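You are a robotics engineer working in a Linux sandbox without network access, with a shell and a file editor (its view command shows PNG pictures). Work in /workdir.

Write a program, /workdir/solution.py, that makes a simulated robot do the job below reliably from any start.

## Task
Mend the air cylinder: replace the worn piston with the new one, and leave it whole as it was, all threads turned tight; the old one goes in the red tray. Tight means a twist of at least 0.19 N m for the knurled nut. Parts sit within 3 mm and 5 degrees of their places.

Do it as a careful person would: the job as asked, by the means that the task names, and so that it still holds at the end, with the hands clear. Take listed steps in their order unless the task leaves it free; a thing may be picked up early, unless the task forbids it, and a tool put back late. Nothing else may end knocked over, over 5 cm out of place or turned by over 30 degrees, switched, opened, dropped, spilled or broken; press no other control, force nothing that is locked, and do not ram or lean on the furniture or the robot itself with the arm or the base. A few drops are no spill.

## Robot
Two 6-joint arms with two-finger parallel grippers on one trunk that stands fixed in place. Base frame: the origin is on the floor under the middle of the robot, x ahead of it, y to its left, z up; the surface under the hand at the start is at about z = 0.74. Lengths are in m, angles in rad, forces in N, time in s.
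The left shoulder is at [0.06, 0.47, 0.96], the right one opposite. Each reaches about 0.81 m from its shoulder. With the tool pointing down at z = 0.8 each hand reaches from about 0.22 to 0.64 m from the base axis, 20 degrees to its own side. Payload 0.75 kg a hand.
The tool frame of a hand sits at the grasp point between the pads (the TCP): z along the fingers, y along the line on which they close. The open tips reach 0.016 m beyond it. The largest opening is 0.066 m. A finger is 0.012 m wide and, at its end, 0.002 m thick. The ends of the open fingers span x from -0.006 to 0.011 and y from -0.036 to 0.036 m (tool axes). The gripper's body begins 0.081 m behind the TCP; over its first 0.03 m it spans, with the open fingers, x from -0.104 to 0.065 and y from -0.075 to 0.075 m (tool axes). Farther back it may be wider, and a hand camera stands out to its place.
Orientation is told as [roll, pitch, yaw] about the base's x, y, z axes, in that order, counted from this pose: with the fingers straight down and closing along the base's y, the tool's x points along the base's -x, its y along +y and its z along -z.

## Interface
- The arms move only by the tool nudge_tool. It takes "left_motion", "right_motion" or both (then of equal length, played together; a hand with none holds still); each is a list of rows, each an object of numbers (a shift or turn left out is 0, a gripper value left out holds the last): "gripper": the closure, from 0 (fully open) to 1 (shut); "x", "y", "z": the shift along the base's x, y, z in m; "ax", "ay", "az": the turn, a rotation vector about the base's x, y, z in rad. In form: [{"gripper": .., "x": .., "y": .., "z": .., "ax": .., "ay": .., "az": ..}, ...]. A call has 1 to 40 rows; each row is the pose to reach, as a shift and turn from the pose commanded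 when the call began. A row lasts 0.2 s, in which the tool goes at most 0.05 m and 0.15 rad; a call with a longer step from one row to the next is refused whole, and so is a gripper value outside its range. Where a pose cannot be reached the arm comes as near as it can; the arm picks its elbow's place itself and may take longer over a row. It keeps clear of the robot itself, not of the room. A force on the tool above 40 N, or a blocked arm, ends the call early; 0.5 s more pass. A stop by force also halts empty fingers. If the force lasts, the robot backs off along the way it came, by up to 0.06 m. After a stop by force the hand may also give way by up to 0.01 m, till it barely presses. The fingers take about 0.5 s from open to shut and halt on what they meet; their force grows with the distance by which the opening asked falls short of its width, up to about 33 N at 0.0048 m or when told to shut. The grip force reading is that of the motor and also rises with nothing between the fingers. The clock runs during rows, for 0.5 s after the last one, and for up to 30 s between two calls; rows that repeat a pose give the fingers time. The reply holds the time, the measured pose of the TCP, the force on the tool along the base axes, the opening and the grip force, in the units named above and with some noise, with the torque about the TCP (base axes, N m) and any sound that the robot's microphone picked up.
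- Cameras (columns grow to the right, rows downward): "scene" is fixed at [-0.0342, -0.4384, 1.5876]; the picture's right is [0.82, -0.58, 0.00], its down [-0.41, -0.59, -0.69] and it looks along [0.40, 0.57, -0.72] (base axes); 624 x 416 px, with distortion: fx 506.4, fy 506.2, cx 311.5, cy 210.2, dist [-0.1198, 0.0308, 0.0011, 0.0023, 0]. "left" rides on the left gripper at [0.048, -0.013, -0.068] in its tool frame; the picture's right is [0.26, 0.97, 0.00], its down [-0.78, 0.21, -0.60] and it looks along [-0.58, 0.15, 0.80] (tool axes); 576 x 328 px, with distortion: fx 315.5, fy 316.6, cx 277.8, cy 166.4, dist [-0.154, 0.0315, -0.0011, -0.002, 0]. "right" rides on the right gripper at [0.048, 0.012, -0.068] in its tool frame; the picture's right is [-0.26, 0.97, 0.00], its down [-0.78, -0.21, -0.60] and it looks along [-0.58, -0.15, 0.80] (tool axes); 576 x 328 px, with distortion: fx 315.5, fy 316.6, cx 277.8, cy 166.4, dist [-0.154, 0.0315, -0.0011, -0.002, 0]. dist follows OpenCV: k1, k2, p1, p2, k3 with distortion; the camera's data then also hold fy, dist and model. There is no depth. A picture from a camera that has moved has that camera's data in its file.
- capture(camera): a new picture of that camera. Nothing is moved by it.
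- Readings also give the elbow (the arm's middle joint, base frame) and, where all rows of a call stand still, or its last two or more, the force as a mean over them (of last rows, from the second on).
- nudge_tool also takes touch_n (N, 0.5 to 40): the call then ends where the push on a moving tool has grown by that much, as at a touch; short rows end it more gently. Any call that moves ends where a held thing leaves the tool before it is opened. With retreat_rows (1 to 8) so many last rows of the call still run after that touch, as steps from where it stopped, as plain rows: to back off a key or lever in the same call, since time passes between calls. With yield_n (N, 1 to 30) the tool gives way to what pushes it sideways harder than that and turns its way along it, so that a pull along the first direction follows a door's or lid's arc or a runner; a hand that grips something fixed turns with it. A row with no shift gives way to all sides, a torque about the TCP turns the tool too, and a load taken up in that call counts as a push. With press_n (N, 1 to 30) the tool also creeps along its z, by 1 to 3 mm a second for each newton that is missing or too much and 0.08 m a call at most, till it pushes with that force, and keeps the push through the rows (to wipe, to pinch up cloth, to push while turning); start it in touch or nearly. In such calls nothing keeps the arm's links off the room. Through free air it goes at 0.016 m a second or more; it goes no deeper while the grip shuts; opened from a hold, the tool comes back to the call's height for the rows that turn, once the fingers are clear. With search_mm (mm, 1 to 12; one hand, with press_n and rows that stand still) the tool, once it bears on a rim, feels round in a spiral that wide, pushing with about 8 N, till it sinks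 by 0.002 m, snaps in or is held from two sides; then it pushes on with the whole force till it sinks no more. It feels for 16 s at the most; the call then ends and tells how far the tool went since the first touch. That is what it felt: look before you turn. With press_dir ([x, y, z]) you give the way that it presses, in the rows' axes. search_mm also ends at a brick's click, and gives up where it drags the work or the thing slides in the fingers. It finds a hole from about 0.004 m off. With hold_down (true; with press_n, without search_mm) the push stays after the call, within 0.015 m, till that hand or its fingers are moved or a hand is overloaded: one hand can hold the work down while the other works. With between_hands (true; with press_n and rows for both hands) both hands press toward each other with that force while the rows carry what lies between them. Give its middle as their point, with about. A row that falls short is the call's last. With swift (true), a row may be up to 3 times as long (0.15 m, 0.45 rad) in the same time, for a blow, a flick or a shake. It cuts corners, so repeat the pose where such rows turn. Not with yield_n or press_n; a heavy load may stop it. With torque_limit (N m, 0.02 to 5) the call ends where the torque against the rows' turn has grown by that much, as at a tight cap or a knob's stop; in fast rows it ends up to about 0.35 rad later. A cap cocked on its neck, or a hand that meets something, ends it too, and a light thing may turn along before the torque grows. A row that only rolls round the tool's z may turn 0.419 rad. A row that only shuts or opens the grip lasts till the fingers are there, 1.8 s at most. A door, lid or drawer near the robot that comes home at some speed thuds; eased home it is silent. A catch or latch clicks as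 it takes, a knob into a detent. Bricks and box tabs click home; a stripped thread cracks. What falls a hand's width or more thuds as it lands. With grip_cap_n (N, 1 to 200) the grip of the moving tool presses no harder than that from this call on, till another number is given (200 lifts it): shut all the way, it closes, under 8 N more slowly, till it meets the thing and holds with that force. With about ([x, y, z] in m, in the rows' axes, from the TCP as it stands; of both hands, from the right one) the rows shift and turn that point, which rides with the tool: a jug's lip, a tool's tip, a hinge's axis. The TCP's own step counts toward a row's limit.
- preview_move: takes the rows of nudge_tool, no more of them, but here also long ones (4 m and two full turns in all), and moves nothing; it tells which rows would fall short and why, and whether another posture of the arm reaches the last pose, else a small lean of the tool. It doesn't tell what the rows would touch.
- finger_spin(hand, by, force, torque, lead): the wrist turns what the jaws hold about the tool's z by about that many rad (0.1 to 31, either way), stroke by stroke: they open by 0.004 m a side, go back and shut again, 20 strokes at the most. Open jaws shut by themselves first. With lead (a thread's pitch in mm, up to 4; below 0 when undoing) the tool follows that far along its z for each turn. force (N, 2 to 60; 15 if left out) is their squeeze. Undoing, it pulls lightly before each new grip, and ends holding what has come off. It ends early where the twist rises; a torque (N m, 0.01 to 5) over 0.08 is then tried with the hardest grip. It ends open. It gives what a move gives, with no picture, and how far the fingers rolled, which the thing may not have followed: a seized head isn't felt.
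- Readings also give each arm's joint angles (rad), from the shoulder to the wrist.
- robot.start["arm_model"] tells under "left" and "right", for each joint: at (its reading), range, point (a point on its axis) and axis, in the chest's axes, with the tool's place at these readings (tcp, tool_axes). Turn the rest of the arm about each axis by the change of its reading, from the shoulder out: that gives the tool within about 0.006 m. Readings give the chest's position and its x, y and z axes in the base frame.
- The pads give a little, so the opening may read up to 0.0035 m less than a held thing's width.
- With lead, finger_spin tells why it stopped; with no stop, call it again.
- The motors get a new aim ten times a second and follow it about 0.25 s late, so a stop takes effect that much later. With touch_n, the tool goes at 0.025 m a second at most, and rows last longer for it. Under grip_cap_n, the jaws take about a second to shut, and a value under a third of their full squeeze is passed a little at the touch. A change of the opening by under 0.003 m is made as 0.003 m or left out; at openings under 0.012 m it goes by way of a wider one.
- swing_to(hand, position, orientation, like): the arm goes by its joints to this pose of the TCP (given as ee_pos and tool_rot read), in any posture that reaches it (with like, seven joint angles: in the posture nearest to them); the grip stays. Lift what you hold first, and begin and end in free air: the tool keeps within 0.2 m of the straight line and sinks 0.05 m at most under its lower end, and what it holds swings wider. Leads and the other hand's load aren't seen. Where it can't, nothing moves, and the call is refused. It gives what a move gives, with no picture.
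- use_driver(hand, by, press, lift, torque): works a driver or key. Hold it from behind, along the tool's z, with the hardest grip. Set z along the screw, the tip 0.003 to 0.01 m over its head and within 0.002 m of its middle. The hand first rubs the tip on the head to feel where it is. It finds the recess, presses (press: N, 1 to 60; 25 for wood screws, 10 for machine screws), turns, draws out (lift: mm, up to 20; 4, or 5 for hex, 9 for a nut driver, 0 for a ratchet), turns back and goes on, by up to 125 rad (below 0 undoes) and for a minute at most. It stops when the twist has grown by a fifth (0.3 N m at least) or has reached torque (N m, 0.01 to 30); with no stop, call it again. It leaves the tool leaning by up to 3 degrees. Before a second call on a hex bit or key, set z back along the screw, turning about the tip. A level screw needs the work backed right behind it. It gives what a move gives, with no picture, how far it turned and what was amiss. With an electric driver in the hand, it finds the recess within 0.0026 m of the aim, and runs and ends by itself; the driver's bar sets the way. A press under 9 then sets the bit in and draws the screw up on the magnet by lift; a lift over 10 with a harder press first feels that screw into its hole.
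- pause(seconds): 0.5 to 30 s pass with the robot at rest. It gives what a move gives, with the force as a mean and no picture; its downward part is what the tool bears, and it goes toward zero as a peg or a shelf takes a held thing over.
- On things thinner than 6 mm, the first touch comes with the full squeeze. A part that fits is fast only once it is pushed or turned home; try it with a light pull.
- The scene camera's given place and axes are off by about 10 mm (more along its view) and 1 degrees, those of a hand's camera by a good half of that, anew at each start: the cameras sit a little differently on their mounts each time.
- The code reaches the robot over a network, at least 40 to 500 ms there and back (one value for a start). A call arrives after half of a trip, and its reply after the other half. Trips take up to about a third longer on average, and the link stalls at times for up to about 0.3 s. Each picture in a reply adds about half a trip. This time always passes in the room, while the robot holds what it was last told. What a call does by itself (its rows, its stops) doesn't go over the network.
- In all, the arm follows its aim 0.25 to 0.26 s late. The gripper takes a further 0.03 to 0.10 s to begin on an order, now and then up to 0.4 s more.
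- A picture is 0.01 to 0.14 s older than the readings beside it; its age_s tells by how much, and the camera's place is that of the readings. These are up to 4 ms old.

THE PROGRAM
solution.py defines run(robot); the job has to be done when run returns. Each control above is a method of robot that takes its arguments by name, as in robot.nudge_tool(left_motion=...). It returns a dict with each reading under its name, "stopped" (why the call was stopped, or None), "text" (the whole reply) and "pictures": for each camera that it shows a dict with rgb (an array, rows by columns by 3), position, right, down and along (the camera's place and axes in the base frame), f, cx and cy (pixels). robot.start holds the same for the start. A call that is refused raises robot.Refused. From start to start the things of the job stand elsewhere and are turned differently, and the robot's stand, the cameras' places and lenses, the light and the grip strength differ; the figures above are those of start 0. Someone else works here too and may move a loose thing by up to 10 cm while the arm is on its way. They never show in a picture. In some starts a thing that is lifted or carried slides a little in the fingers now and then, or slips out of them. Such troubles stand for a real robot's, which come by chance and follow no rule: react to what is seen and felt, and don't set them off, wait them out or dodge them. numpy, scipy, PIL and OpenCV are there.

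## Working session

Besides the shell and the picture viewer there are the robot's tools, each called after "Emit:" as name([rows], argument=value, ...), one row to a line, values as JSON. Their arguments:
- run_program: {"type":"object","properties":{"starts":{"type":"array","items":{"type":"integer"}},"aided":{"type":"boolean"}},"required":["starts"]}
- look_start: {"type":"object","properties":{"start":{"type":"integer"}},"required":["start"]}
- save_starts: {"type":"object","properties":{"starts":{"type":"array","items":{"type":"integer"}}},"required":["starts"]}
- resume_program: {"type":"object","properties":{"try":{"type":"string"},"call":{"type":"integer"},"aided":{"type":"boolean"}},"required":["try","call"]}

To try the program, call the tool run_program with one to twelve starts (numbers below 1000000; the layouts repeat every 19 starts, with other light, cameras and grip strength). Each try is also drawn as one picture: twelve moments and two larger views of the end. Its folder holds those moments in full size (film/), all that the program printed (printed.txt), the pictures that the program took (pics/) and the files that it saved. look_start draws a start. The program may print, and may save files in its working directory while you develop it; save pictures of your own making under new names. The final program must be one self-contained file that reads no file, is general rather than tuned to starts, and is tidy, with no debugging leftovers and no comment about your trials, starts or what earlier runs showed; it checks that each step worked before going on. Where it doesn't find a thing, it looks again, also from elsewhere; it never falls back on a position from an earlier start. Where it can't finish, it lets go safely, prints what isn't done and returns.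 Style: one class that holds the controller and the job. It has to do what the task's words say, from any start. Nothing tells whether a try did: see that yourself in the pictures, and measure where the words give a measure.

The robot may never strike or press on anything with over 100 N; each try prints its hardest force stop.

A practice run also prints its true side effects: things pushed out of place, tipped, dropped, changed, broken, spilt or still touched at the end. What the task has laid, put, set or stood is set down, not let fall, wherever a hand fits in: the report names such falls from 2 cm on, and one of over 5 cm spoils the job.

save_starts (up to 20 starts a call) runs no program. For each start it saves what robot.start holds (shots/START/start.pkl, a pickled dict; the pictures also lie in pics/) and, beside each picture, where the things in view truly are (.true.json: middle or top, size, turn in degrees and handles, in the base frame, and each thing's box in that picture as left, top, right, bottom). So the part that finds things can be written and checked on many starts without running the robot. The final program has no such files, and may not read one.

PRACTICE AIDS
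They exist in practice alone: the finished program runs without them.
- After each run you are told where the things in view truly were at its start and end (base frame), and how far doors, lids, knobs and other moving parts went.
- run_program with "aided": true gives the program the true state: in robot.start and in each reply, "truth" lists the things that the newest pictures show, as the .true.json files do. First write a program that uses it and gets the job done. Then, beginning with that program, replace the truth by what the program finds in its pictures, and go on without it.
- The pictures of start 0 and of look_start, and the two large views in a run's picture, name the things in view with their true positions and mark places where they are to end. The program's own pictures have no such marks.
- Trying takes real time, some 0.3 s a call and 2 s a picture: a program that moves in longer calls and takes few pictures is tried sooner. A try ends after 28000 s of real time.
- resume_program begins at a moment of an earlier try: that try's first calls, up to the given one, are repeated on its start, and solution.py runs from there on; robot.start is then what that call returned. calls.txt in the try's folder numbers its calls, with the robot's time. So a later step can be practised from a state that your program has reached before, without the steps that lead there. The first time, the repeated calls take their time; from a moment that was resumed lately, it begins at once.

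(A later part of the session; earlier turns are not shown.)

```bash
cd /workdir; cat src/a_geom.py src/b_vision.py
```

```text
"""Mend the air cylinder: swap the worn piston for the new one and close the cylinder again.

The hand cameras are calibrated on the fingertips and the arms on the cylinder itself; all parts
are then located by fitting their outlines to the pictures. Poses are 4x4 matrices in a level
world frame that nearly coincides with the robot's base frame.
"""
from contextlib import suppress
from itertools import chain, islice, product
from types import SimpleNamespace as Record

import cv2
import numpy as np
from scipy.spatial import ConvexHull
from scipy.spatial.transform import Rotation

HANDS = ("left", "right")
TRIES = 12
JOINTS = [0, 1, 3, 4, 5, 6]                   # the readings hold one joint that does not move
TOOL_DOWN = np.diag([-1.0, 1.0, -1.0])
UP = np.array([0.0, 0.0, 1.0])
TABLE = 0.74
CELL = 0.005
GRID = np.stack(np.meshgrid(np.arange(0.1, 0.8, CELL), np.arange(-0.55, 0.55, CELL), 0.0, indexing="ij"), -1)[:, :, 0]
WRIST = 0.2                                   # from the wrist's centre to the TCP
FULL_OPENING = 0.066
TIP = 0.016                                   # from the TCP to the fingers' ends
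FINGER = np.array([(-0.0017, 0, 0.016), (0.0082, 0, 0.016), (0.0082, 0.002, 0.016), (-0.0017, 0.002, 0.016),
                   (0.0142, 0.002, -0.014), (0.0142, 0.015, -0.014), (-0.0196, 0.0049, -0.034), (-0.032, 0.008, -0.068),
                   (0.021, 0.06, -0.014), (-0.032, 0.06, -0.068), (0.025, 0.008, -0.05)])
STRAIGHT_ELBOW = 0.23
STRETCH = 0.6                                 # the farthest that the wrist is taken from the shoulder

STRENGTH = 1.16                               # the moment, in kg m, that the shoulder is asked to lift
MAX_LEAN = 0.65                               # beyond it, a part is set down on the way and gripped anew

# The joints rest short of their command by a sag, give or take their friction;
# at the shoulder, both grow with its moment.
SAG = np.array([0.0, 0.0, -0.0075, 0.0, -0.001, 0.0])
SAG_BY_MOMENT = np.array([0.0, -0.0245, 0.0, 0.0, 0.0, 0.0])
FRICTION = np.array([0.0015, 0.0, 0.005, 0.0, 0.0, 0.0])
FRICTION_BY_MOMENT = np.array([0.0, 0.016, 0.0, 0.0, 0.0, 0.0])
STIFFNESS = np.array([86.0, 250.0, 250.0, 60.0, 100.0, 7.7])

SWINGS = np.array([0.0, -0.5, 0.5, -1.0, 1.0, -1.5, 1.5, -2.1, 2.1, -2.7, 2.7])     # turns of the hand to choose from
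SWEEP = 2.9                                   # half of the wrist's stroke on a nut
STROKE_OPENING = 0.031                        # clears both the nut and the piston rod
SNUG, ENOUGH, TIGHT = 0.13, 0.255, 0.3        # twists as the wrist feels them, its own friction included


# ---------------------------------------------------------------------------------- geometry

def turn(vector):
    """The rotation matrix of a rotation vector."""
    return cv2.Rodrigues(np.asarray(vector, float))[0]


def turn_vector(matrix):
    return Rotation.from_matrix(matrix).as_rotvec()


def frame(position=(0, 0, 0), axes=None):
    pose = np.eye(4)
    pose[:3, 3] = position
    if axes is not None:
        pose[:3, :3] = axes
    return pose


def inverse(pose):
    return frame(-pose[:3, :3].T @ pose[:3, 3], pose[:3, :3].T)


def apply(pose, points):
    return np.asarray(points, float) @ pose[:3, :3].T + pose[:3, 3]


def offset(six):
    """The pose made of a shift and a rotation vector."""
    return frame(six[:3], turn(six[3:]))


def offset_of(pose):
    return np.r_[pose[:3, 3], turn_vector(pose[:3, :3])]


def spread_about(origin, deviations):
    """The covariance of a pose that may shift along and turn about the axes of a frame in it."""
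    axes = origin[:3, :3]
    carry = np.block([[axes, np.cross(origin[:3, 3], axes.T).T], [np.zeros((3, 3)), axes]])
    return carry @ np.diag(np.square(deviations)) @ carry.T


def turned_about(pose, point, vector):
    return frame(point, turn(vector)) @ shifted(pose, -np.asarray(point))


def shifted(pose, shift):
    return frame(pose[:3, 3] + shift, pose[:3, :3])


def raised(pose, height):
    return shifted(pose, height * UP)


def between(a, b, share):
    way = turn_vector(b[:3, :3] @ a[:3, :3].T)
    return frame(a[:3, 3] + share * (b[:3, 3] - a[:3, 3]), turn(share * way) @ a[:3, :3])


def eased(start, goal, speed):
    """The rows of a straight move that starts and ends gently."""
    way = pose_error(goal, start)
    count = int(1.4 * max(norm(way[:3]) / (0.2 * speed), norm(way[3:]) / 0.1)) + 1
    share = np.arange(1, count + 1) / count
    return [between(start, goal, s) for s in 0.2 * share + 0.8 * share * share * (3 - 2 * share)]


def norm(vector):
    return float(np.linalg.norm(vector))


def apart(a, b):
    """The level distance between two poses."""
    return norm(a[:2, 3] - b[:2, 3])


def heading(angle):
    return np.array([np.cos(angle), np.sin(angle), 0.0])


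def bearing(vector):
    return float(np.arctan2(vector[1], vector[0]))


def wrap(angle, period=2 * np.pi):
    return (angle + period / 2) % period - period / 2


def tilt_of(pose):
    """The angle of a pose's z from the vertical, up or down."""
    return float(np.arccos(np.clip(abs(pose[2, 2]), 0, 1)))


def is_upright(pose):
    return pose[2, 2] > 0.9


def angle_between(a, b):
    return norm(pose_error(a, b)[3:])


def slant(grip):
    """The tool's lean at which a part that it holds like this is upright."""
    return float(np.arctan2(-grip[0, 2], -grip[2, 2]))


def yaw_of(tool):
    return bearing(tool[:3, 1]) - np.pi / 2


def tool_pose(position, yaw, lean=0.0):
    """Fingers down, with the camera looking and the fingertips leaning toward yaw."""
    return frame(position, turn(lean * np.cross(heading(yaw), UP)) @ turn(yaw * UP) @ TOOL_DOWN)


def hand_points(opening):
    """Points on the underside of hand and wrist in the tool frame, the four corners of the fingertips first."""
    sections = ((0.016, -0.0017, 0.0082, 0.002), (0.0, -0.007, 0.012, 0.009), (-0.016, -0.014, 0.016, 0.017), (-0.04, -0.023, 0.025, 0.027))
    fingers = [(x, side * (opening / 2 + out), z) for z, *across, out in sections for x in across for side in (-1, 1)]
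    camera = product((0.04, 0.052, 0.064), np.linspace(-0.03, 0.03, 5), [-0.056])
    rail = product(np.linspace(-0.03, 0.065, 7), np.linspace(-0.077, 0.077, 11), [-0.072])
    block = product(np.linspace(-0.112, -0.04, 6), np.linspace(-0.05, 0.05, 7), [-0.09])
    wrist = [0.05 * heading(angle) - back * UP for angle in np.arange(16) * np.pi / 8 for back in np.arange(0.12, 0.25, 0.02)]
    return np.array([*fingers, *camera, *rail, *block, *wrist])


def meets_platform(tool):
    """Whether the hand comes too near to the platform that carries the arms."""
    points = apply(tool, [(0, 0, -0.083), (-0.06, 0, -0.154)])
    return (points[:, 0] < np.interp(points[:, 2], (0.8, 0.9, 0.93), (0.255, 0.215, 0.0))).any()


def shoulder_moment(wrist_out, wrist_up, tip_out, load):
    """What arm and load weigh on the shoulder, in kg m, from where the wrist and the TCP are."""
    upper, fore, stretch = 0.306, 0.3, np.hypot(wrist_out, wrist_up)
    bend = np.arccos(np.clip((stretch ** 2 + upper ** 2 - fore ** 2) / (2 * stretch * upper), -1, 1))
    elbow_out = upper * np.cos(np.arctan2(wrist_up, wrist_out) + bend)
    return 0.843 * elbow_out + 0.948 * wrist_out + (0.365 + load / 9.81) * tip_out


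def forward(arm, angles):
    """The tool's pose at these joint angles, and its Jacobian."""
    pose, axes, points = np.eye(4), [], []
    for axis, point, angle in zip(arm.axes, arm.points, angles - arm.zero):
        axes.append(pose[:3, :3] @ axis)
        points.append(apply(pose, point))
        rotation = turn(axis * angle)
        pose = pose @ frame(point - rotation @ point, rotation)
    pose = pose @ arm.tool
    axes = np.array(axes)
    return pose, np.r_[np.cross(axes, pose[:3, 3] - np.array(points)).T, axes.T]


def pose_error(goal, pose):
    return np.r_[goal[:3, 3] - pose[:3, 3], turn_vector(goal[:3, :3] @ pose[:3, :3].T)]


def short_steps(arm, commands):
    """The commands, with more between them where a step would be too long for a row."""
    steps = [arm.command]
    for command in commands:
        way = pose_error(forward(arm, command)[0], forward(arm, steps[-1])[0])
        steps += list(np.linspace(steps[-1], command, int(max(norm(way[:3]) / 0.046, norm(way[3:]) / 0.14)) + 2)[1:])
    return steps[1:]


def backward(arm, goal, angles):
    """Joint angles for a tool pose, starting from the given ones, and the error that is left."""
    for _ in range(40):
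        pose, jacobian = forward(arm, angles)
        error = pose_error(goal, pose)
        if np.abs(error).max() < 2e-6:
            break
        step = jacobian.T @ np.linalg.solve(jacobian @ jacobian.T + 1e-6 * np.eye(6), error)
        angles = np.clip(angles + step * min(1.0, 0.4 / np.abs(step).max()), *arm.limits)
    return angles, np.abs(error).max()


# ---------------------------------------------------------------------------------- shapes

def prism(corners, low, high, edges=True):
    """An upright convex solid; its corners run anticlockwise."""
    corners = np.asarray(corners, float)
    sides = np.roll(corners, -1, 0) - corners
    out = sides[:, ::-1] * [1, -1] / np.linalg.norm(sides, axis=1)[:, None]
    shape = Record(planes=np.r_[np.c_[out, np.zeros(len(out))], [UP, -UP]],
                   reach=np.r_[(out * corners).sum(1), high, -low], round=None, edges=[],
                   corners=np.array([[*corner, z] for corner in corners for z in (low, high)]))
    if edges:
        for a, side in zip(corners, sides):
            shape.edges += [segment(np.r_[a, z], np.r_[a + side, z]) for z in (low, high)]
    return shape


def box(low, high):
    return prism([[high[0], low[1]], high[:2], [low[0], high[1]], low[:2]], low[2], high[2])


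def plate(half_x, half_y, chamfer, low, high):
    x, y, c = half_x, half_y, chamfer
    return prism([[x, c - y], [x, y - c], [x - c, y], [c - x, y],
                  [-x, y - c], [-x, c - y], [c - x, -y], [x - c, -y]], low, high)


def segment(a, b, dark=0, step=0.003):
    """Points along an edge: place, direction and whether it is darker on its left."""
    count = max(1, int(norm(b - a) / step))
    points = a + (np.arange(count)[:, None] + 0.5) / count * (b - a)
    return np.c_[points, np.tile(np.r_[(b - a) / norm(b - a), dark], (count, 1))]


def circle(centre, radius, z, dark=0):
    angles = np.linspace(0, 2 * np.pi, max(14, int(2 * np.pi * radius / 0.0027)), endpoint=False)
    cos, sin, one = np.cos(angles), np.sin(angles), np.ones(len(angles))
    return np.c_[centre[0] + radius * cos, centre[1] + radius * sin, z * one, -sin, cos, 0 * one, dark * one]


def ring(centre, radius, z, dark=0):
    """A round edge that hides nothing."""
    return Record(planes=None, round=None, edges=[circle(centre, radius, z, dark)])


def rod(centre, radius, low, high, dark=0, ends=(True, True)):
    """An upright round solid."""
    centre, angles = np.asarray(centre, float)[:2], np.arange(20) * np.pi / 10
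    shape = prism(centre + radius * np.c_[np.cos(angles), np.sin(angles)], low, high, False)
    shape.round = Record(centre=centre, radius=radius, low=low, high=high, dark=dark, ends=ends)
    return shape


def round_edges(solid, eye):
    """The rims of a round solid and its two side lines as seen from the eye."""
    edges, view = [], eye[:2] - solid.centre
    for shown, z, outside in zip(solid.ends, (solid.low, solid.high), (-1, 1)):
        if shown:
            above = np.sign(eye[2] - z)
            rim = circle(solid.centre, solid.radius, z, solid.dark * above)
            rim[((rim[:, :2] - solid.centre) @ view > solid.radius ** 2) == (above == outside), 6] = 0
            edges.append(rim)
    if norm(view) > solid.radius:
        for side in (1, -1):
            angle = bearing(view) + side * np.arccos(solid.radius / norm(view))
            foot = solid.centre + solid.radius * heading(angle)[:2]
            ends = [np.r_[foot, solid.low], np.r_[foot, solid.high]][::side]
            edges.append(segment(*ends, dark=solid.dark))
    return edges


def hidden(points, eye, shapes):
    covered = np.zeros(len(points), bool)
    for shape in shapes:
        if shape.planes is not None:
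            slope = (points - eye) @ shape.planes.T
            slope[np.abs(slope) < 1e-12] = 1e-12
            hit = (shape.reach - 0.0002 - shape.planes @ eye) / slope
            enter = np.where(slope < 0, hit, 0).max(1)
            covered |= np.where(slope > 0, hit, 1).min(1).clip(max=1) > enter.clip(min=0)
    return covered


def gaps(points, things):
    """For each point, about how far it is outside these things, given as (shapes, pose)."""
    least = np.inf
    for shapes, pose in things:
        local = apply(inverse(pose), points)
        for shape in shapes:
            if shape.planes is not None:
                least = np.minimum(least, (local @ shape.planes.T - shape.reach).max(-1))
    return least


def finger_edges(opening):
    """The straight edges of both fingertips in the tool frame."""
    lines = [((0.0087, 0.0030, 0.0135), (0.0132, 0.0128, -0.0090), 0.0018),
             ((-0.0001, 0.0, 0.0161), (0.0066, 0.0, 0.0160), 0.0011),
             ((-0.0196, 0.0049, -0.0339), (-0.0022, 0.0001, 0.0148), 0.0026)]
    edges = []
    for side in (1, -1):
        for a, b, step in lines:
            ends = [(np.array(p) + [0, opening / 2, 0]) * [1, side, 1] for p in (a, b)]
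            edges.append(segment(*ends[::-side], dark=1, step=step))
    return np.concatenate(edges)


# ---------------------------------------------------------------------------------- pictures

def make_view(picture):
    rgb = np.asarray(picture["rgb"], np.float32)
    axes = np.array([picture["right"], picture["down"], picture["along"]], float).T
    lens = np.array([[picture["f"], 0, picture["cx"]], [0, picture.get("fy", picture["f"]), picture["cy"]], [0, 0, 1]])
    return Record(image=cv2.GaussianBlur(rgb, (0, 0), 0.7), lens=lens,
                  dist=np.array(picture.get("dist", np.zeros(5)), float),
                  pose=frame(picture["position"], Rotation.from_matrix(axes).as_matrix()),
                  free=np.ones(rgb.shape[:2], np.uint8), size=np.array(rgb.shape[1::-1]), covers=[], maps=None)


def project(view, points):
    """Pixels of points given in the camera's frame."""
    depth = np.maximum(points[..., 2], 1e-3)
    x, y = points[..., 0] / depth, points[..., 1] / depth
    r2 = np.minimum(x * x + y * y, 2.5)
    k1, k2, p1, p2, k3 = view.dist
    gain = 1 + r2 * (k1 + r2 * (k2 + r2 * k3))
    bent = np.stack([x * gain + 2 * p1 * x * y + p2 * (r2 + 2 * x * x),
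                     y * gain + p1 * (r2 + 2 * y * y) + 2 * p2 * x * y], -1)
    return bent * np.diag(view.lens)[:2] + view.lens[:2, 2]


def rays(view, pixels):
    """Unit directions of pixels in the camera's frame."""
    flat = cv2.undistortPointsIter(np.asarray(pixels, float).reshape(-1, 1, 2), view.lens, view.dist,
                                   None, None, (3, 30, 1e-9)).reshape(-1, 2)
    lines = np.c_[flat, np.ones(len(flat))]
    return lines / np.linalg.norm(lines, axis=1)[:, None]


def sample(image, pixels, border=cv2.BORDER_REPLICATE):
    pixels = pixels.astype(np.float32)
    return cv2.remap(image, pixels[..., 0], pixels[..., 1], cv2.INTER_LINEAR, borderMode=border)


def blank(view, corners):
    """Mark the pixels of a convex solid, given by its corners in the camera's frame, as not to be used."""
    pixels = np.clip(project(view, corners), -3000, 3000).round().astype(np.int32)
    cv2.fillPoly(view.free, [cv2.convexHull(pixels)], 0)


def add_fingers(view, mount, opening):
    """Note what the fingers hide: as solids, and as the pixels that they cover."""
    solids = []
    for side in (1, -1):
        corners = (FINGER + [0, opening / 2, 0]) * [1, side, 1]
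        planes = ConvexHull(corners).equations
        solids.append(Record(planes=planes[:, :3], reach=0.0012 * (side * planes[:, 1] > -0.9) - planes[:, 3]))
        blank(view, apply(inverse(mount), corners))
    view.free = cv2.erode(view.free, np.ones((7, 7), np.uint8))
    view.covers = [(solids, inverse(mount))]


def in_view(view, pixels):
    return ((pixels > 3) & (pixels < view.size - 4)).all(-1)


def edge_pixels(view, pose, edges):
    """Pixels and normals of edge points; pose leads from the thing's frame to the camera's."""
    pixels = project(view, apply(pose, edges[:, :3]))
    along = project(view, apply(pose, edges[:, :3] + 1e-4 * edges[:, 3:6])) - pixels
    return pixels, along[:, ::-1] * [-1, 1] / (np.linalg.norm(along, axis=1)[:, None] + 1e-9)


def visible_edges(view, shapes, pose, others=()):
    """The edge points of a thing that neither it nor the others, as (shapes, pose), hide."""
    eye = inverse(pose)[:3, 3]
    edges = np.concatenate([edge for shape in shapes
                            for edge in (round_edges(shape.round, eye) if shape.round else shape.edges)])
    edges = edges[in_view(view, project(view, apply(pose, edges[:, :3])))]
    edges = edges[~hidden(edges[:, :3], eye, shapes)]
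    for other, other_pose in [*others, *view.covers]:
        back = inverse(other_pose)
        edges = edges[~hidden(apply(back @ pose, edges[:, :3]), back[:3, 3], other)]
    return edges


def nearest_edges(view, pixels, normals, dark, window):
    """For each pixel, the distance along its normal to the picture's edge and that edge's strength."""
    steps = np.arange(-window - 1, window + 1.01, 0.5)
    line = pixels[:, None] + steps[None, :, None] * normals[:, None]
    aside = (normals[:, ::-1] * [1, -1])[:, None]
    profile = sum(sample(view.image, line + k * aside) for k in (-1, 0, 1)) / 3
    change, steps = profile[:, 2:] - profile[:, :-2], steps[1:-1]
    slope = np.where(dark[:, None] * change.sum(2) < 0, 0.0, np.sqrt((change ** 2).mean(2)))
    inner = slope[:, 1:-1]
    merit = ((inner >= slope[:, 2:]) & (inner > slope[:, :-2])) * np.sqrt(inner) * np.exp(-(steps[1:-1] / window) ** 2)
    row, best = np.arange(len(pixels)), merit.argmax(1) + 1
    a, b, c = slope[row, best - 1], slope[row, best], slope[row, best + 1]
    distance = steps[best] + np.clip(0.25 * (a - c) / np.minimum(a - 2 * b + c, -1e-6), -0.5, 0.5)
    return distance, np.where(merit.max(1) > 0, b, 0.0)


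def no_fit(pose):
    return Record(pose=pose, score=0.0, count=0, information=np.zeros((6, 6)))


def fit_edges(view, edges_at, pose, spread, windows=(5, 3, 2, 2), prior=None):
    """Refine a pose (thing to camera) so that the thing's edges meet the picture's.

    spread is the covariance, or the six deviations, of the prior pose in the thing's own frame.
    """
    spread = np.asarray(spread, float)
    belief = np.linalg.inv(spread) if spread.ndim == 2 else np.diag(spread ** -2.0)
    prior = pose if prior is None else prior
    result = no_fit(pose)
    for window in windows:
        edges = edges_at(result.pose)
        if len(edges) < 12:
            return no_fit(pose)
        pixels, normals = edge_pixels(view, result.pose, edges)
        distance, strength = nearest_edges(view, pixels, normals, edges[:, 6], window)
        moved = [project(view, apply(result.pose @ offset(1e-5 * unit), edges[:, :3])) for unit in np.eye(6)]
        jacobian = np.stack([((m - pixels) * normals).sum(1) / 1e-5 for m in moved], 1)
        so_far, step = offset_of(inverse(prior) @ result.pose), np.zeros(6)
        for _ in range(5):
            miss = distance - jacobian @ step
            weight = (strength > 2) * strength / (strength + 8) / (1 + (4 * miss / window) ** 2) * (2 / window) ** 2
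            information = jacobian.T @ (jacobian * weight[:, None])
            step = np.linalg.solve(information + belief, jacobian.T @ (weight * distance) - belief @ so_far)
        met = (np.abs(distance - jacobian @ step) < 1) & (strength > 2.5)
        result = Record(pose=result.pose @ offset(step), score=float(met.mean()), count=int(met.sum()),
                        information=information)
    return result


def edge_maps(image, blur):
    """For 16 directions, how clearly each pixel lies on an edge across it: any edge, and one that brightens."""
    smooth = cv2.GaussianBlur(image, (0, 0), blur)
    gx, gy = (cv2.Sobel(smooth, -1, *order) * blur / 8 for order in ((1, 0), (0, 1)))
    xx, xy, yy = (gx * gx).mean(2), (gx * gy).mean(2), (gy * gy).mean(2)
    power, light_x, light_y = xx + yy + 1e-6, gx.sum(2), gy.sum(2)
    clear = np.sqrt(power) / (np.sqrt(power) + 5)
    maps = []
    for angle in np.arange(16) * np.pi / 8:
        c, s = float(np.cos(angle)), float(np.sin(angle))
        across = ((c * c * xx + 2 * c * s * xy + s * s * yy) / power) ** 3 * clear
        maps.append((across, across * (c * light_x + s * light_y > 0)))
    return np.array(maps, np.float32)


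def direction_index(normals):
    return np.round(np.arctan2(normals[:, 1], normals[:, 0]) / (np.pi / 8)).astype(int) % 16


def peaks(score, count, radius):
    """The best places (column, row) in a score map, kept apart by the radius."""
    score, found = score.copy(), []
    for _ in range(count):
        row, column = np.unravel_index(score.argmax(), score.shape)
        found.append((float(score[row, column]), np.array([column, row])))
        cv2.circle(score, (int(column), int(row)), int(radius), -1e3, -1)
    return found


def slide_edges(view, edges_at, poses, reach, count=3, up=None, allowed=lambda pose: True):
    """Slide each pose across the picture by up to reach pixels; the best results that are allowed, best first.

    With up, the poses glide in the planes across that direction; without, they swing round the camera.
    """
    if view.maps is None:
        view.maps = edge_maps(view.image, 1.5) - 0.15
        view.maps[:, :, view.free == 0] = 0
    maps, found = np.pad(view.maps, ((0, 0), (0, 0), (reach, reach), (reach, reach))), []
    for pose in poses:
        edges = edges_at(pose)
        if len(edges) < 12:
            continue
        pixels, normals = edge_pixels(view, pose, edges)
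        total = sum(maps[k, int(dark), y:y + 2 * reach + 1:2, x:x + 2 * reach + 1:2]
                    for (x, y), k, dark in zip(pixels.round().astype(int), direction_index(normals), edges[:, 6]))
        for score, spot in peaks(total / np.sqrt(len(edges)), count, 4):
            a, b = rays(view, [pixels.mean(0), pixels.mean(0) + 2 * spot - reach])
            if up is None:
                found.append((score, frame(axes=turn(np.cross(a, b))) @ pose))
            elif max(a @ up, b @ up) < -0.15:
                depth = apply(pose, edges[:, :3].mean(0)) @ up
                found.append((score, shifted(pose, depth * (b / (b @ up) - a / (a @ up)))))
    return list(islice(filter(allowed, (pose for _, pose in sorted(found, key=lambda item: -item[0])[:400])), count))


def merit(fit):
    return fit.score * np.sqrt(fit.count)


def fit_standing(view, shapes, poses, reach, spread, others=(), allowed=lambda place: True):
    """The best fit of a thing near these world poses that is allowed; place is its world pose."""
    back = inverse(view.pose)
    covers = [(other, back @ pose) for other, pose in others]

    def edges_at(pose):
        return visible_edges(view, shapes, pose, covers)

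    guesses = [back @ pose for pose in poses]
    if reach:
        guesses = slide_edges(view, edges_at, guesses, reach, 4, back[:3, 2], lambda pose: allowed(view.pose @ pose))
    fits = [fit_edges(view, edges_at, guess, spread) for guess in guesses]
    fit = max([no_fit(back)] + [fit for fit in fits if allowed(view.pose @ fit.pose)], key=merit)
    fit.place = view.pose @ fit.pose
    return fit


def scan_places(view, height, middle, radius):
    """Points at this height within the radius of the middle, spread evenly over the picture."""
    pixels = np.stack(np.meshgrid(*(np.arange(20, size, 40) for size in view.size)), -1).reshape(-1, 2)
    lines, eye = rays(view, pixels) @ view.pose[:3, :3].T, view.pose[:3, 3]
    lines = lines[lines[:, 2] < -0.2]
    points = eye + lines * (height - eye[2]) / lines[:, 2:]
    return points[np.linalg.norm(points[:, :2] - middle[:2], axis=1) < radius]


def top_view(view, height):
    """The picture's colours on the level grid at this height; black where it does not show the grid."""
    points = apply(inverse(view.pose), GRID + height * UP)
    pixels = project(view, points)
    colours = sample(view.image * view.free[..., None], pixels, cv2.BORDER_CONSTANT)
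    return colours * (points[..., 2] > 0.6 * np.linalg.norm(points, axis=-1))[..., None]


def is_red(colours):
    return (colours[..., 0] > 1.9 * colours[..., 1:].max(-1)) & (colours[..., 0] > 50)


def is_bench(colours, middle):
    """Which cells have the colour that prevails on the bench round the middle."""
    tint = np.log(colours[..., :2] + 4) - np.log(colours[..., 1:] + 4)
    light = colours.mean(-1)
    warm = (tint.min(-1) > 0.05) & (light > 45) & ~is_red(colours)
    near = warm & (np.linalg.norm(GRID[..., :2] - middle[:2], axis=-1) < 0.3)
    if near.sum() < 200:
        return np.zeros(light.shape, bool)
    alike = np.abs(tint - np.median(tint[near], 0)).max(-1) < 0.16
    return cv2.medianBlur((warm & alike & (light > 0.55 * np.median(light[near]))).astype(np.uint8), 5) > 0


def bench_colour(view, middle):
    """The bench's colour round the middle, or None if the picture shows too little of it."""
    colours = top_view(view, TABLE)
    colours = colours[is_bench(colours, middle) & (colours.min(-1) > 0)]
    return np.median(colours, 0) if len(colours) > 50 else None


def has_tone(view, part, pose, bench):
    """Whether the picture is as light and as blue, beside the bench's colour, as the part would be in this pose."""
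    pixels = project(view, apply(inverse(view.pose) @ pose, part.patch))
    columns, rows = pixels[in_view(view, pixels)].round().astype(int).T
    colours = view.image[rows, columns][view.free[rows, columns] > 0]
    if len(colours) < 0.3 * len(pixels) or bench is None:
        return False
    ratio = (np.median(colours, 0) + 1) / bench
    return ratio.mean() < part.light and part.blue[0] < ratio[2] / ratio[0] < part.blue[1]


def fit_tray(views, middle, before=None):
    """The tray's pose from where the views show red or bench: as before if nothing speaks against that, None if in doubt."""
    def inside(points):
        return (np.abs(points)[..., :2] < TRAY_SIZE[:2] / 2 - 0.004).all(-1)

    evidence = np.zeros(GRID.shape[:2], np.float32)
    for view in views:
        foot, rim = top_view(view, TABLE + TRAY_FLOOR), top_view(view, TABLE + TRAY_SIZE[2])
        evidence += 1.0 * (is_red(foot) & is_red(rim)) - (is_bench(foot, middle) | is_bench(rim, middle))
    if before is not None and (evidence[inside(apply(inverse(before), GRID))] < 0).mean() < 0.08:
        return before
    cells = np.stack(np.meshgrid(*[np.arange(-22, 23) * CELL] * 2, 0.0, indexing="ij"), -1)[:, :, 0]
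    yaws = np.arange(0, np.pi, np.pi / 30)
    masks = [np.float32(inside(cells @ turn(yaw * UP))) for yaw in yaws]
    scores = np.array([cv2.filter2D(evidence.clip(-1, 1), -1, mask / mask.sum(), borderType=cv2.BORDER_CONSTANT) for mask in masks])
    score = scores.max(0)
    places = GRID[score > score.max() - 0.03]
    if score.max() < 0.45 or np.ptp(places, axis=0).max() > 0.03:
        return None
    return frame(places.mean(0) + TABLE * UP, turn(yaws[scores.max((1, 2)).argmax()] * UP))
```

```bash
cd /workdir; cat src/c_parts.py src/d_ctrl.py
```

```text
# ---------------------------------------------------------------------------------- the parts
# The cylinder's and the head's frames lie in the head's top face, a nut's and a piston's in its foot.

HEAD_TOP = 0.098                              # above the bench
STUDS = [np.array([x, y, 0.0]) for x, y in ((-0.038, -0.038), (0.038, 0.038), (-0.038, 0.038), (0.038, -0.038))]
STUD_TOP = 0.014
THREAD = 0.0075                               # a nut's travel from the start of the thread to its seat
LEAD = 0.00125 / (2 * np.pi)                  # its travel for each radian
MOUTH_TOP = -0.016
BORE_FLOOR = -0.068
ROD_TOP = 0.057
TRAY_SIZE = np.array([0.15, 0.14, 0.03])
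TRAY_FLOOR = 0.004

BODY = [box((-0.056, -0.072, -HEAD_TOP), (0.056, 0.072, -0.088)), plate(0.05, 0.05, 0.008, -0.088, BORE_FLOOR),
        rod((0, 0), 0.045, BORE_FLOOR, MOUTH_TOP), *(rod(stud, 0.0036, BORE_FLOOR, 0.0, ends=(False, False)) for stud in STUDS)]
MOUTH = [ring((0, 0), 0.0422, MOUTH_TOP)]
COVER = [plate(0.05, 0.05, 0.0085, -0.016, 0.0), rod((0, 0), 0.018, 0.0, 0.0168)]
TRAY = [box(TRAY_SIZE * (-0.5, -0.5, 0) + inset, TRAY_SIZE * (0.5, 0.5, 1) - cut) for inset, cut in
        (((0, 0, 0), (0, 0, 0.026)), ((0.144, 0, 0), 0), ((0, 0.134, 0), 0), (0, (0.144, 0, 0)), (0, (0, 0.134, 0)))]


def nut_shapes(centre):
    return [rod(centre, 0.01225, 0.006, 0.017, dark=1), ring(centre, 0.0044, 0.017),
            rod(centre, 0.008, 0.0, 0.006, ends=(True, False)), ring(centre, 0.0045, 0.0)]


# foot, contact, tips: heights of the underside, of the grip's middle and of the fingers' ends;
# width, span: the opening when held and when approached; leans: how far the hand can lean to set it down;
# swing: the step in which its pivoting in the fingers is searched; sway: lean kept in hand to right it;
# draw: the lift that frees it from the cylinder; stops: heights above its seat where it may stay;
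# sunk: how many of its shapes are out of sight on its seat; ledge: where on the cylinder it may land;
# yaws: the turns to search when it stands; stances: the tilts at which it can rest, each with its leeway;
# proof: the merit that a fit from afar needs; patch: points of its body, whose colour, beside the bench's, is under light and within blue.
NUT = dict(shapes=nut_shapes((0, 0)), foot=0.0, contact=0.0115, tips=0.002, width=0.0238, span=0.034, weight=0.0,
           leans=(-0.62, 0.75), swing=0.15, sway=0.0, draw=0.012, stops=(0, 0.0025, 0.005, THREAD, 0.011),
           sunk=0, ledge=0.0, yaws=(0,), stances=((0, 0.012), (np.pi / 2, 0.012), (0.87, 0.08), (np.pi, 0.012)),
           patch=circle((0, 0), 0.008, 0.0115)[:, :3], proof=3.4, light=0.6, blue=(0.8, 3.0))
HEAD = dict(shapes=COVER + [ring((0, 0), 0.0084, 0.0172)] + [ring(stud, 0.0046, 0.0) for stud in STUDS],
            foot=-0.016, contact=0.011, tips=0.0025, width=0.0357, span=0.052, weight=5.0,
            leans=(-0.6, 0.75), swing=0.07, sway=0.1, draw=0.09, stops=(0, 0.01, 0.02, 0.03),
            sunk=0, ledge=0.03, yaws=(0, -0.15, 0.15, -0.3, 0.3, -0.45, 0.45, -0.6, 0.6, -0.75, 0.75), stances=((0, 0.012),),
            patch=circle((0, 0), 0.034, -0.004)[:, :3], proof=6.0, light=3.0, blue=(1.25, 3.0))
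PISTON = dict(shapes=[rod((0, 0), 0.0395, 0.0015, 0.02), rod((0, 0), 0.008, 0.02, 0.1235)],
              foot=0.0, contact=0.098, tips=0.086, width=0.0155, span=0.044, weight=4.5,
              leans=(-1.1, 1.1), swing=0.05, sway=0.06, draw=0.1, stops=(0, 0.017, 0.034, 0.05),
              sunk=1, ledge=MOUTH_TOP, yaws=(0,), stances=((0, 0.012), (1.865, 0.03), (0.4, 0.15)),
              patch=circle((0, 0), 0.026, 0.012)[:, :3], proof=6.0, light=3.0, blue=(1.33, 3.0))
WORN_PISTON = dict(PISTON, light=1.0, blue=(1.07, 1.33))


def make_part(name, kind, seat):
    outline = np.concatenate([shape.corners for shape in kind["shapes"] if shape.planes is not None] + [[kind["foot"] * UP]])
    return Record(name=name, seat=frame(seat), pose=None, seated=not kind["sunk"], dropped=False, outline=outline,
                  radius=np.linalg.norm(outline[:, :2], axis=1).max(), hand=hand_points(kind["span"]), **kind)


def middle_of(part):
    """The point by which a part is gripped."""
    return apply(part.pose, part.contact * UP)


def agrees(part, pose):
    """Whether a pose is about the one that a part is believed to have."""
    return part.pose is not None and norm(pose[:3, 3] - part.pose[:3, 3]) < 0.012 and pose[:3, 2] @ part.pose[:3, 2] > 0.9


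def heights_of(part):
    return apply(part.pose, part.outline)[:, 2]


def is_sound(part):
    """Whether a part stands upright, and did not get there by a fall."""
    return is_upright(part.pose) and not part.dropped


def resting(part, point, axes):
    """The pose with these axes in which a part rests on a point."""
    return frame(point - np.r_[part.contact * axes[:2, 2], (part.outline @ axes[2]).min()], axes)


def gripping(part, axes, aside=0.003):
    """The tool's pose with these axes round a part, as deep as the fingertips may go."""
    floor = part.pose[2, 3] + part.tips if is_upright(part.pose) else heights_of(part).min() + 0.0015
    middle = np.r_[middle_of(part)[:2], max(middle_of(part)[2], floor + 0.007)]
    pose = frame(middle, axes) @ frame((-aside, 0, part.contact - part.tips - TIP))
    excess = max(floor - apply(pose, part.hand[:4])[:, 2].min(), 0)
    return pose @ frame((0, 0, excess / axes[2, 2]))


def crowding(part, tool, things):
    """How much of the hand, opened for a part, comes within a centimetre of the bench or of these things."""
    points = apply(tool, part.hand)
    return norm((0.01 - np.r_[gaps(points, things), points[4:, 2] - TABLE]).clip(min=0))


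class CylinderRepair:
    """Controls both arms and does the job."""

    def __init__(self, robot):
        self.robot = robot
        self.reading = robot.start
        self.arms = {hand: self.make_arm(hand) for hand in HANDS}
        self.nuts = [make_part("nut", NUT, stud) for stud in STUDS]
        self.head = make_part("head", HEAD, (0, 0, 0))
        self.worn = make_part("worn piston", WORN_PISTON, (0, 0, BORE_FLOOR))
        self.new = make_part("new piston", PISTON, (0, 0, BORE_FLOOR))
        self.parts = self.nuts + [self.head, self.worn, self.new]
        self.cylinder = self.tray = self.bench_edge = None
        self.reserved = []
        self.bench = np.zeros(GRID.shape[:2], bool)
        self.corrections = {camera: np.eye(4) for camera in HANDS + ("scene",)}

    # ------------------------------------------------------------------------------ arm state

    def make_arm(self, hand):
        """The arm's model, with the wrist's roll counted about the tool's z, so that it tightens on either arm."""
        model, chest = self.robot.start["arm_model"][hand], np.array(self.robot.start["chest position"])
        axes = np.array(model["axis"])[JOINTS]
        tool = frame(model["tcp"] + chest, Rotation.from_matrix(np.array(model["tool_axes"]).T).as_matrix())
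        signs = np.r_[np.ones(5), np.sign(axes[5] @ tool[:3, 2])]
        arm = Record(axes=axes * (signs / np.linalg.norm(axes, axis=1))[:, None], signs=signs, tool=tool,
                     points=np.array(model["point"])[JOINTS] + chest, zero=np.array(model["at"])[JOINTS] * signs,
                     limits=np.array(model["range"])[JOINTS].T,
                     errors=np.zeros(15), covariance=None, sightings=[], mount=None, belief=None,
                     sag=SAG.copy(), strength=STRENGTH, part=None, grip=None, load=0.0, parked=False, setbacks=0)
        arm.limits[0, 2] = STRAIGHT_ELBOW
        arm.command = arm.angles = self.read_angles(arm, hand)
        return arm

    def read_pose(self, hand):
        axes = Rotation.from_euler("xyz", self.reading[hand + "_tool_rot"]).as_matrix() @ TOOL_DOWN
        return frame(self.reading[hand + "_ee_pos"], axes)

    def read_angles(self, arm, hand):
        """Joint angles refined by the tool's pose, which reads more finely."""
        angles, pose = np.array(self.reading[hand + "_joint angles"])[JOINTS] * arm.signs, self.read_pose(hand)
        now, jacobian = forward(arm, angles)
        weighted = jacobian.T * np.array([1e-4] * 3 + [1e-3] * 3) ** -2.0
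        return angles + np.linalg.solve(weighted @ jacobian + np.eye(6) * 1e-3 ** -2, weighted @ pose_error(pose, now))

    def call(self, name, **arguments):
        try:
            reply = getattr(self.robot, name)(**arguments)
        except self.robot.Refused as refusal:
            raise RuntimeError("the robot refused a call: %s" % refusal) from refusal
        if "left_ee_pos" in reply:
            self.reading = reply
            for hand, arm in self.arms.items():
                arm.angles = self.read_angles(arm, hand)
                if arm.part:
                    arm.part.pose = self.true_pose(hand) @ arm.grip
        return reply

    def true_pose(self, hand, angles=None, errors=None):
        """Where the tool truly is: the readings, corrected by the joints' and the base's errors."""
        arm = self.arms[hand]
        errors = arm.errors if errors is None else errors
        return shifted(forward(arm, (arm.angles if angles is None else angles) + errors[:6])[0], errors[6:9])

    def solve(self, hand, goal, near=None):
        """The joint readings at which the tool truly has this pose; without near, with the wrist wound as it needs to be."""
        arm = self.arms[hand]
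        for start in [np.r_[arm.angles[:5], roll] for roll in (0, -2, 2)] if near is None else [near]:
            angles, error = backward(arm, shifted(goal, -arm.errors[6:9]), start + arm.errors[:6])
            if error < 1e-3:
                return angles - arm.errors[:6]
        raise RuntimeError("a pose is out of the %s arm's reach" % hand)

    def can_reach(self, hand, *poses):
        with suppress(RuntimeError):
            return all(self.stretch(hand, pose) < STRETCH + 0.002
                       and not meets_platform(forward(self.arms[hand], self.solve(hand, pose))[0]) for pose in poses)
        return False

    def opening(self, hand):
        return self.reading[hand + "_opening"]

    def shoulder(self, hand):
        return self.arms[hand].points[1] + self.arms[hand].errors[6:9]

    def outward(self, hand, point):
        """The bearing of a point from the arm's shoulder."""
        return bearing(point - self.shoulder(hand))

    def stretch(self, hand, pose):
        return norm(apply(pose, (0, 0, -WRIST)) - self.shoulder(hand))

    def moment(self, hand, pose, load):
        wrist, tip = apply(pose, [(0, 0, -WRIST), (0, 0, 0)]) - self.arms[hand].points[1]
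        return shoulder_moment(norm(wrist[:2]), wrist[2], norm(tip[:2]), load)

    def least_lean(self, hand, point, load=0.0):
        """How far the fingers must lean outward to lift a load at a point; below zero where there is some to spare."""
        away, leans = point - self.shoulder(hand), np.arange(-0.2, 1.0, 0.005)
        out, up = norm(away[:2]) - WRIST * np.sin(leans), away[2] + WRIST * np.cos(leans)
        excess = np.maximum(np.hypot(out, up) - STRETCH, shoulder_moment(out, up, norm(away[:2]), load) - self.arms[hand].strength)
        return float(leans[excess < 0].min(initial=1.0 + max(excess[-1], 0)))

    def reachable(self, hand, pose, about=None):
        """The pose, leant outward about a point as far as the arm's reach requires."""
        about = pose[:3, 3] if about is None else about
        axis = np.cross(heading(self.outward(hand, about)), UP)
        for lean in np.arange(0, 1.2, 0.004):
            leant = turned_about(pose, about, lean * axis)
            if self.stretch(hand, leant) < STRETCH + 0.001:
                return leant
        raise RuntimeError("a place is out of the %s arm's reach" % hand)

    # ------------------------------------------------------------------------------ motion

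    def send(self, hand, commands, opening=None, **options):
        """Play joint commands as rows of tool poses, after a row for a new opening; tells whether all ran."""
        arm = self.arms[hand]
        origin, rows, last = forward(arm, arm.command)[0], [], np.zeros(3)
        if opening is not None:
            rows.append({"gripper": float(np.clip(1 - opening / FULL_OPENING, 0, 1))})
        for command in commands:
            step = pose_error(forward(arm, command)[0], origin)
            other = step[3:] * (1 - 2 * np.pi / max(norm(step[3:]), 1e-9))
            last = step[3:] = min(step[3:].copy(), other, key=lambda vector: norm(vector - last))
            rows.append(dict(zip(("x", "y", "z", "ax", "ay", "az"), step.tolist())))
        arm.parked = False
        reply = self.call("nudge_tool", **{hand + "_motion": rows}, **options)
        stopped = reply["stopped"] or "out of reach" in reply["text"]
        if stopped:
            self.anchor(hand)
        elif commands:
            arm.command = commands[-1]
        if arm.part and not self.holds(hand, arm.part):
            part, arm.part, arm.load = arm.part, None, 0.0
            self.note_fall(part)
            raise RuntimeError("the %s slipped out of the fingers" % part.name)
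        return not stopped

    def note_fall(self, part):
        """Expect a part that has left the fingers on what was under it."""
        point, over = part.pose[:3, 3], apart(part.pose, self.cylinder) < 0.06
        height = self.cylinder[2, 3] + part.ledge if over else TABLE - part.foot
        part.pose = frame(np.r_[point[:2], min(height, point[2])], turn(bearing(part.pose[:3, 0]) * UP))
        part.dropped = True

    def holds(self, hand, part):
        return 0.6 * part.width < self.opening(hand) < part.width + 0.005

    def holding_command(self, hand, angles):
        """The command under which the arm rests at these angles with its load."""
        arm = self.arms[hand]
        pose, jacobian = forward(arm, angles)
        return angles + arm.sag + SAG_BY_MOMENT * self.moment(hand, pose, 0.0) + jacobian[2] * arm.load / STIFFNESS

    def anchor(self, hand):
        """Give the arm an absolute aim where it stands, so that its commanded pose is known exactly."""
        arm = self.arms[hand]
        arm.command = self.holding_command(hand, arm.angles)
        pose = forward(arm, arm.command)[0]
        with suppress(RuntimeError):
            self.call("swing_to", hand=hand, position=pose[:3, 3].tolist(), like=np.insert(arm.command * arm.signs, 2, 0.0).tolist(),
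                      orientation=Rotation.from_matrix(pose[:3, :3] @ TOOL_DOWN).as_euler("xyz").tolist())

    def follow(self, hand, poses, opening=None, learn=False):
        """Lead the tool through these true poses, one row each, pushing the joints through their friction."""
        arm = self.arms[hand]
        angles, commands = arm.angles, []
        lead = arm.command - self.holding_command(hand, angles)
        for pose in poses:
            following = self.solve(hand, pose, angles)
            friction = FRICTION + FRICTION_BY_MOMENT * self.moment(hand, pose, arm.load)
            lead = np.clip(np.clip(lead, -friction, friction) + (following - angles) * friction / 0.0015, -friction, friction)
            angles = following
            commands.append(self.holding_command(hand, angles) + lead)
        commands = short_steps(arm, commands + [commands[-1], commands[-1], commands[-1] - 0.8 * lead])
        for first in range(0, len(commands), 39):
            if not self.send(hand, commands[first:first + 39], None if first else opening):
                if arm.load:
                    arm.strength = min(arm.strength, max(self.moment(hand, self.read_pose(hand), arm.load) - 0.06, 1.0))
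                raise RuntimeError("the %s arm was held up" % hand)
        if learn and not arm.load:
            arm.sag += 0.1 * np.clip(angles - arm.angles, -0.01, 0.01)

    def move(self, hand, *goals, speed=0.12, **options):
        """Go straight from goal to goal, easing in and out."""
        starts = (self.true_pose(hand),) + goals
        self.follow(hand, [pose for a, b in zip(starts, goals) for pose in eased(a, b, speed)], **options)

    def rise(self, hand, height, speed=0.08, **options):
        self.move(hand, self.reachable(hand, raised(self.true_pose(hand), height)), speed=speed, **options)

    def roll(self, hand, angle, step=0.4, rise=0.0, **options):
        """Turn the wrist's last joint to this angle, the rest of the arm only rising."""
        arm = self.arms[hand]
        goal = np.r_[backward(arm, raised(forward(arm, arm.command)[0], rise), arm.command)[0][:5], angle]
        count = int(abs(angle - arm.command[5]) / step) + 1
        return self.send(hand, list(np.linspace(arm.command, goal, count + 1)[1:]), **options)

    def set_opening(self, hand, opening):
        self.send(hand, [], opening)

    def travel(self, hand, goal, opening=None):
        """Go to a pose, passing above all that stands on the bench, once the other arm is out of the way."""
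        for other in HANDS:
            if other != hand and self.cylinder is not None:
                self.park(other)
        self.cross(hand, goal, opening)

    def cross(self, hand, goal, opening=None):
        arm, start = self.arms[hand], self.true_pose(hand)
        lowest = apply(arm.grip, arm.part.outline) if arm.part else np.array([TIP * UP])
        tops = [heights_of(part).max() for part in self.parts if part.pose is not None and part is not arm.part]
        height = max([TABLE + HEAD_TOP + STUD_TOP] + tops) + 0.018 - min((lowest @ pose[2, :3]).min() for pose in (start, goal))
        winding, way = self.solve(hand, goal)[5], [goal]
        unwind = abs(winding - arm.angles[5]) > 1.2
        if apart(start, goal) > 0.03 or angle_between(start, goal) > 0.6 or unwind:
            if start[2, 3] < height - 0.005:
                self.rise(hand, height - start[2, 3], 0.12)
            if goal[2, 3] < height - 0.005:
                way.insert(0, self.reachable(hand, raised(goal, height - goal[2, 3])))
            self.anchor(hand)
        if unwind:
            self.roll(hand, winding)
        self.move(hand, *way, speed=0.15, opening=opening, learn=True)

    def park(self, hand):
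        """Take a hand to its own side, from where its camera overlooks the work."""
        arm = self.arms[hand]
        if not arm.parked:
            side = np.sign(self.shoulder(hand)[1])
            self.cross(hand, tool_pose(self.shoulder(hand) + (0.24, -0.03 * side, 0.1), -0.9 * side, 0.5), FULL_OPENING)
            arm.parked = True

    # ------------------------------------------------------------------------------ calibration

    def calibrate_camera(self, hand):
        """Find the camera's place on the hand from the open fingers in its picture."""
        arm, view = self.arms[hand], make_view(self.call("capture", camera=hand)["pictures"][hand])
        nominal, fingers = inverse(view.pose) @ self.read_pose(hand), finger_edges(self.opening(hand))

        def edges_at(pose):
            return fingers[in_view(view, project(view, apply(pose, fingers[:, :3])))]

        guesses = slide_edges(view, edges_at, [raised(nominal, z) for z in np.arange(-0.024, 0.025, 0.003)], 60, 4)
        fit = max((fit_edges(view, edges_at, guess, [0.01] * 3 + [0.008] * 3, (10, 7, 5, 3, 2, 2), nominal)
                   for guess in guesses), key=lambda fit: fit.score)
        arm.mount = inverse(fit.pose)
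        arm.belief = np.diag(np.array([0.05, 0.004, 0.004, 0.06, 0.06, 0.04, 0.02, 0.02, 0.005] + [0.01] * 6) ** -2.0)
        arm.belief[9:, 9:] += fit.information
        arm.covariance = np.linalg.inv(arm.belief)
        return fit.score > 0.75

    def camera_pose(self, hand, angles=None, errors=None):
        arm = self.arms[hand]
        errors = arm.errors if errors is None else errors
        return self.true_pose(hand, angles, errors) @ offset(errors[9:]) @ arm.mount

    def mount(self, hand):
        return offset(self.arms[hand].errors[9:]) @ self.arms[hand].mount

    def look(self, camera):
        """A new picture; for a hand, with the camera's true pose and the fingers noted."""
        view = make_view(self.call("capture", camera=camera)["pictures"][camera])
        view.camera = camera
        if camera in HANDS:
            view.pose, view.angles = self.camera_pose(camera), self.arms[camera].angles
            add_fingers(view, self.mount(camera), self.opening(camera))
        return view

    def overview(self):
        """Pictures from the scene camera and from the parked hands."""
        views = [self.look(camera) for camera in ["scene"] + [hand for hand in HANDS if self.arms[hand].parked]]
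        for view in views:
            view.pose = self.corrections[view.camera] @ view.pose
        return views

    def sensitivity(self, hand, angles):
        """How the cylinder seems displaced, in its own frame, for each of the arm's errors."""
        errors = self.arms[hand].errors
        base = inverse(self.cylinder) @ self.camera_pose(hand, angles)
        return np.stack([offset_of(base @ inverse(self.camera_pose(hand, angles, errors + 1e-5 * unit)) @ self.cylinder)
                         for unit in np.eye(len(errors))], 1) / 1e-5

    def recalibrate(self, hand):
        """Fit the arm's errors to all its sightings of the cylinder."""
        arm = self.arms[hand]
        for _ in range(2 if len(arm.sightings) < 4 else 1):
            total, pull = arm.belief.copy(), -arm.belief @ arm.errors
            for seen in arm.sightings:
                miss = offset_of(inverse(self.cylinder) @ self.camera_pose(hand, seen.angles) @ seen.pose)
                if len(arm.sightings) < 5:
                    seen.jacobian = self.sensitivity(hand, seen.angles)
                total += seen.jacobian.T @ seen.weight @ seen.jacobian
                pull += seen.jacobian.T @ seen.weight @ miss
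            arm.covariance = np.linalg.inv(total)
            arm.errors = arm.errors + arm.covariance @ pull

    def cylinder_shapes(self):
        shapes = BODY + (COVER if self.head.seated else MOUTH)
        for nut, stud in zip(self.nuts, STUDS):
            shapes += nut_shapes(stud) if nut.seated else [rod(stud, 0.004, 0.0, STUD_TOP - 0.0004, ends=(False, True))]
        return shapes

    def loose_shapes(self, but=None):
        return [(part.shapes, part.pose) for part in self.parts if part.pose is not None and not part.seated and part is not but]

    def sight_cylinder(self, view, search=False):
        """Fit the cylinder in a hand's picture and improve that arm's calibration by it."""
        hand, arm, shapes = view.camera, self.arms[view.camera], self.cylinder_shapes()
        expected = inverse(view.pose) @ self.cylinder
        jacobian = self.sensitivity(hand, view.angles)
        noise = np.diag(np.array([0.0003] * 3 + [0.0012] * 3) ** 2)
        spread = 4 * jacobian @ arm.covariance @ jacobian.T + 25 * noise
        covers = [(other, inverse(view.pose) @ pose) for other, pose in self.loose_shapes()]

        def edges_at(pose):
            return visible_edges(view, shapes, pose, covers)

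        def best(guesses, windows=(10, 8, 6, 4, 3, 2, 2)):
            fits = [fit_edges(view, edges_at, guess, spread, windows, expected) for guess in guesses]
            return max(fits + [no_fit(expected)], key=merit)

        if search:
            trials = [shifted(expected @ frame(axes=turn(yaw * UP)), expected[:3, 3] * scale)
                      for yaw in (-0.07, 0, 0.07) for scale in (-0.06, 0, 0.06)]
            rough = best(slide_edges(view, edges_at, trials, 80)).pose
            fit = best([rough] + [rough @ frame(axes=turn(0.09 * heading(k * np.pi / 3))) for k in range(6)])
        else:
            fit = best([expected], (5, 3, 2, 2))
        if fit.score < (0.68 if search else 0.55) or fit.count < 60:
            return False
        weight = fit.information @ np.linalg.inv(np.eye(6) + noise @ fit.information)
        arm.sightings.append(Record(angles=view.angles, pose=fit.pose, weight=weight, jacobian=jacobian))
        self.recalibrate(hand)
        view.pose = self.camera_pose(hand, view.angles)
        return True

    def view_pose(self, hand, point, distance, swing=0.0, lean=0.0):
        """A tool pose from which the camera sees the point clear of the fingers."""
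        out = self.outward(hand, point)
        pose = turned_about(tool_pose(point, out + swing), point, lean * np.cross(heading(out), UP))
        pose = pose @ frame((0.3 * distance + 0.012, 0, -distance))
        return self.reachable(hand, raised(pose, 0.01), point) @ frame((0, 0, 0.01))

    def calibrate_arm(self, hand):
        """Look at the cylinder from several sides; tells whether it was there."""
        arm = self.arms[hand]
        for distance, swing, lean in ((0.14, 0, 0.1), (0.12, 0.9, 0), (0.13, 0, 0.3), (0.12, -0.9, 0), (0.17, 0.4, 0.2), (0.17, -0.4, 0)):
            if len(arm.sightings) < 4:
                self.travel(hand, self.view_pose(hand, self.cylinder[:3, 3], distance, swing, lean))
                view = self.look(hand)
                if self.sight_cylinder(view, search=True) and len(arm.sightings) > 2:
                    self.note_bench(view)
        return len(arm.sightings) > 2
```

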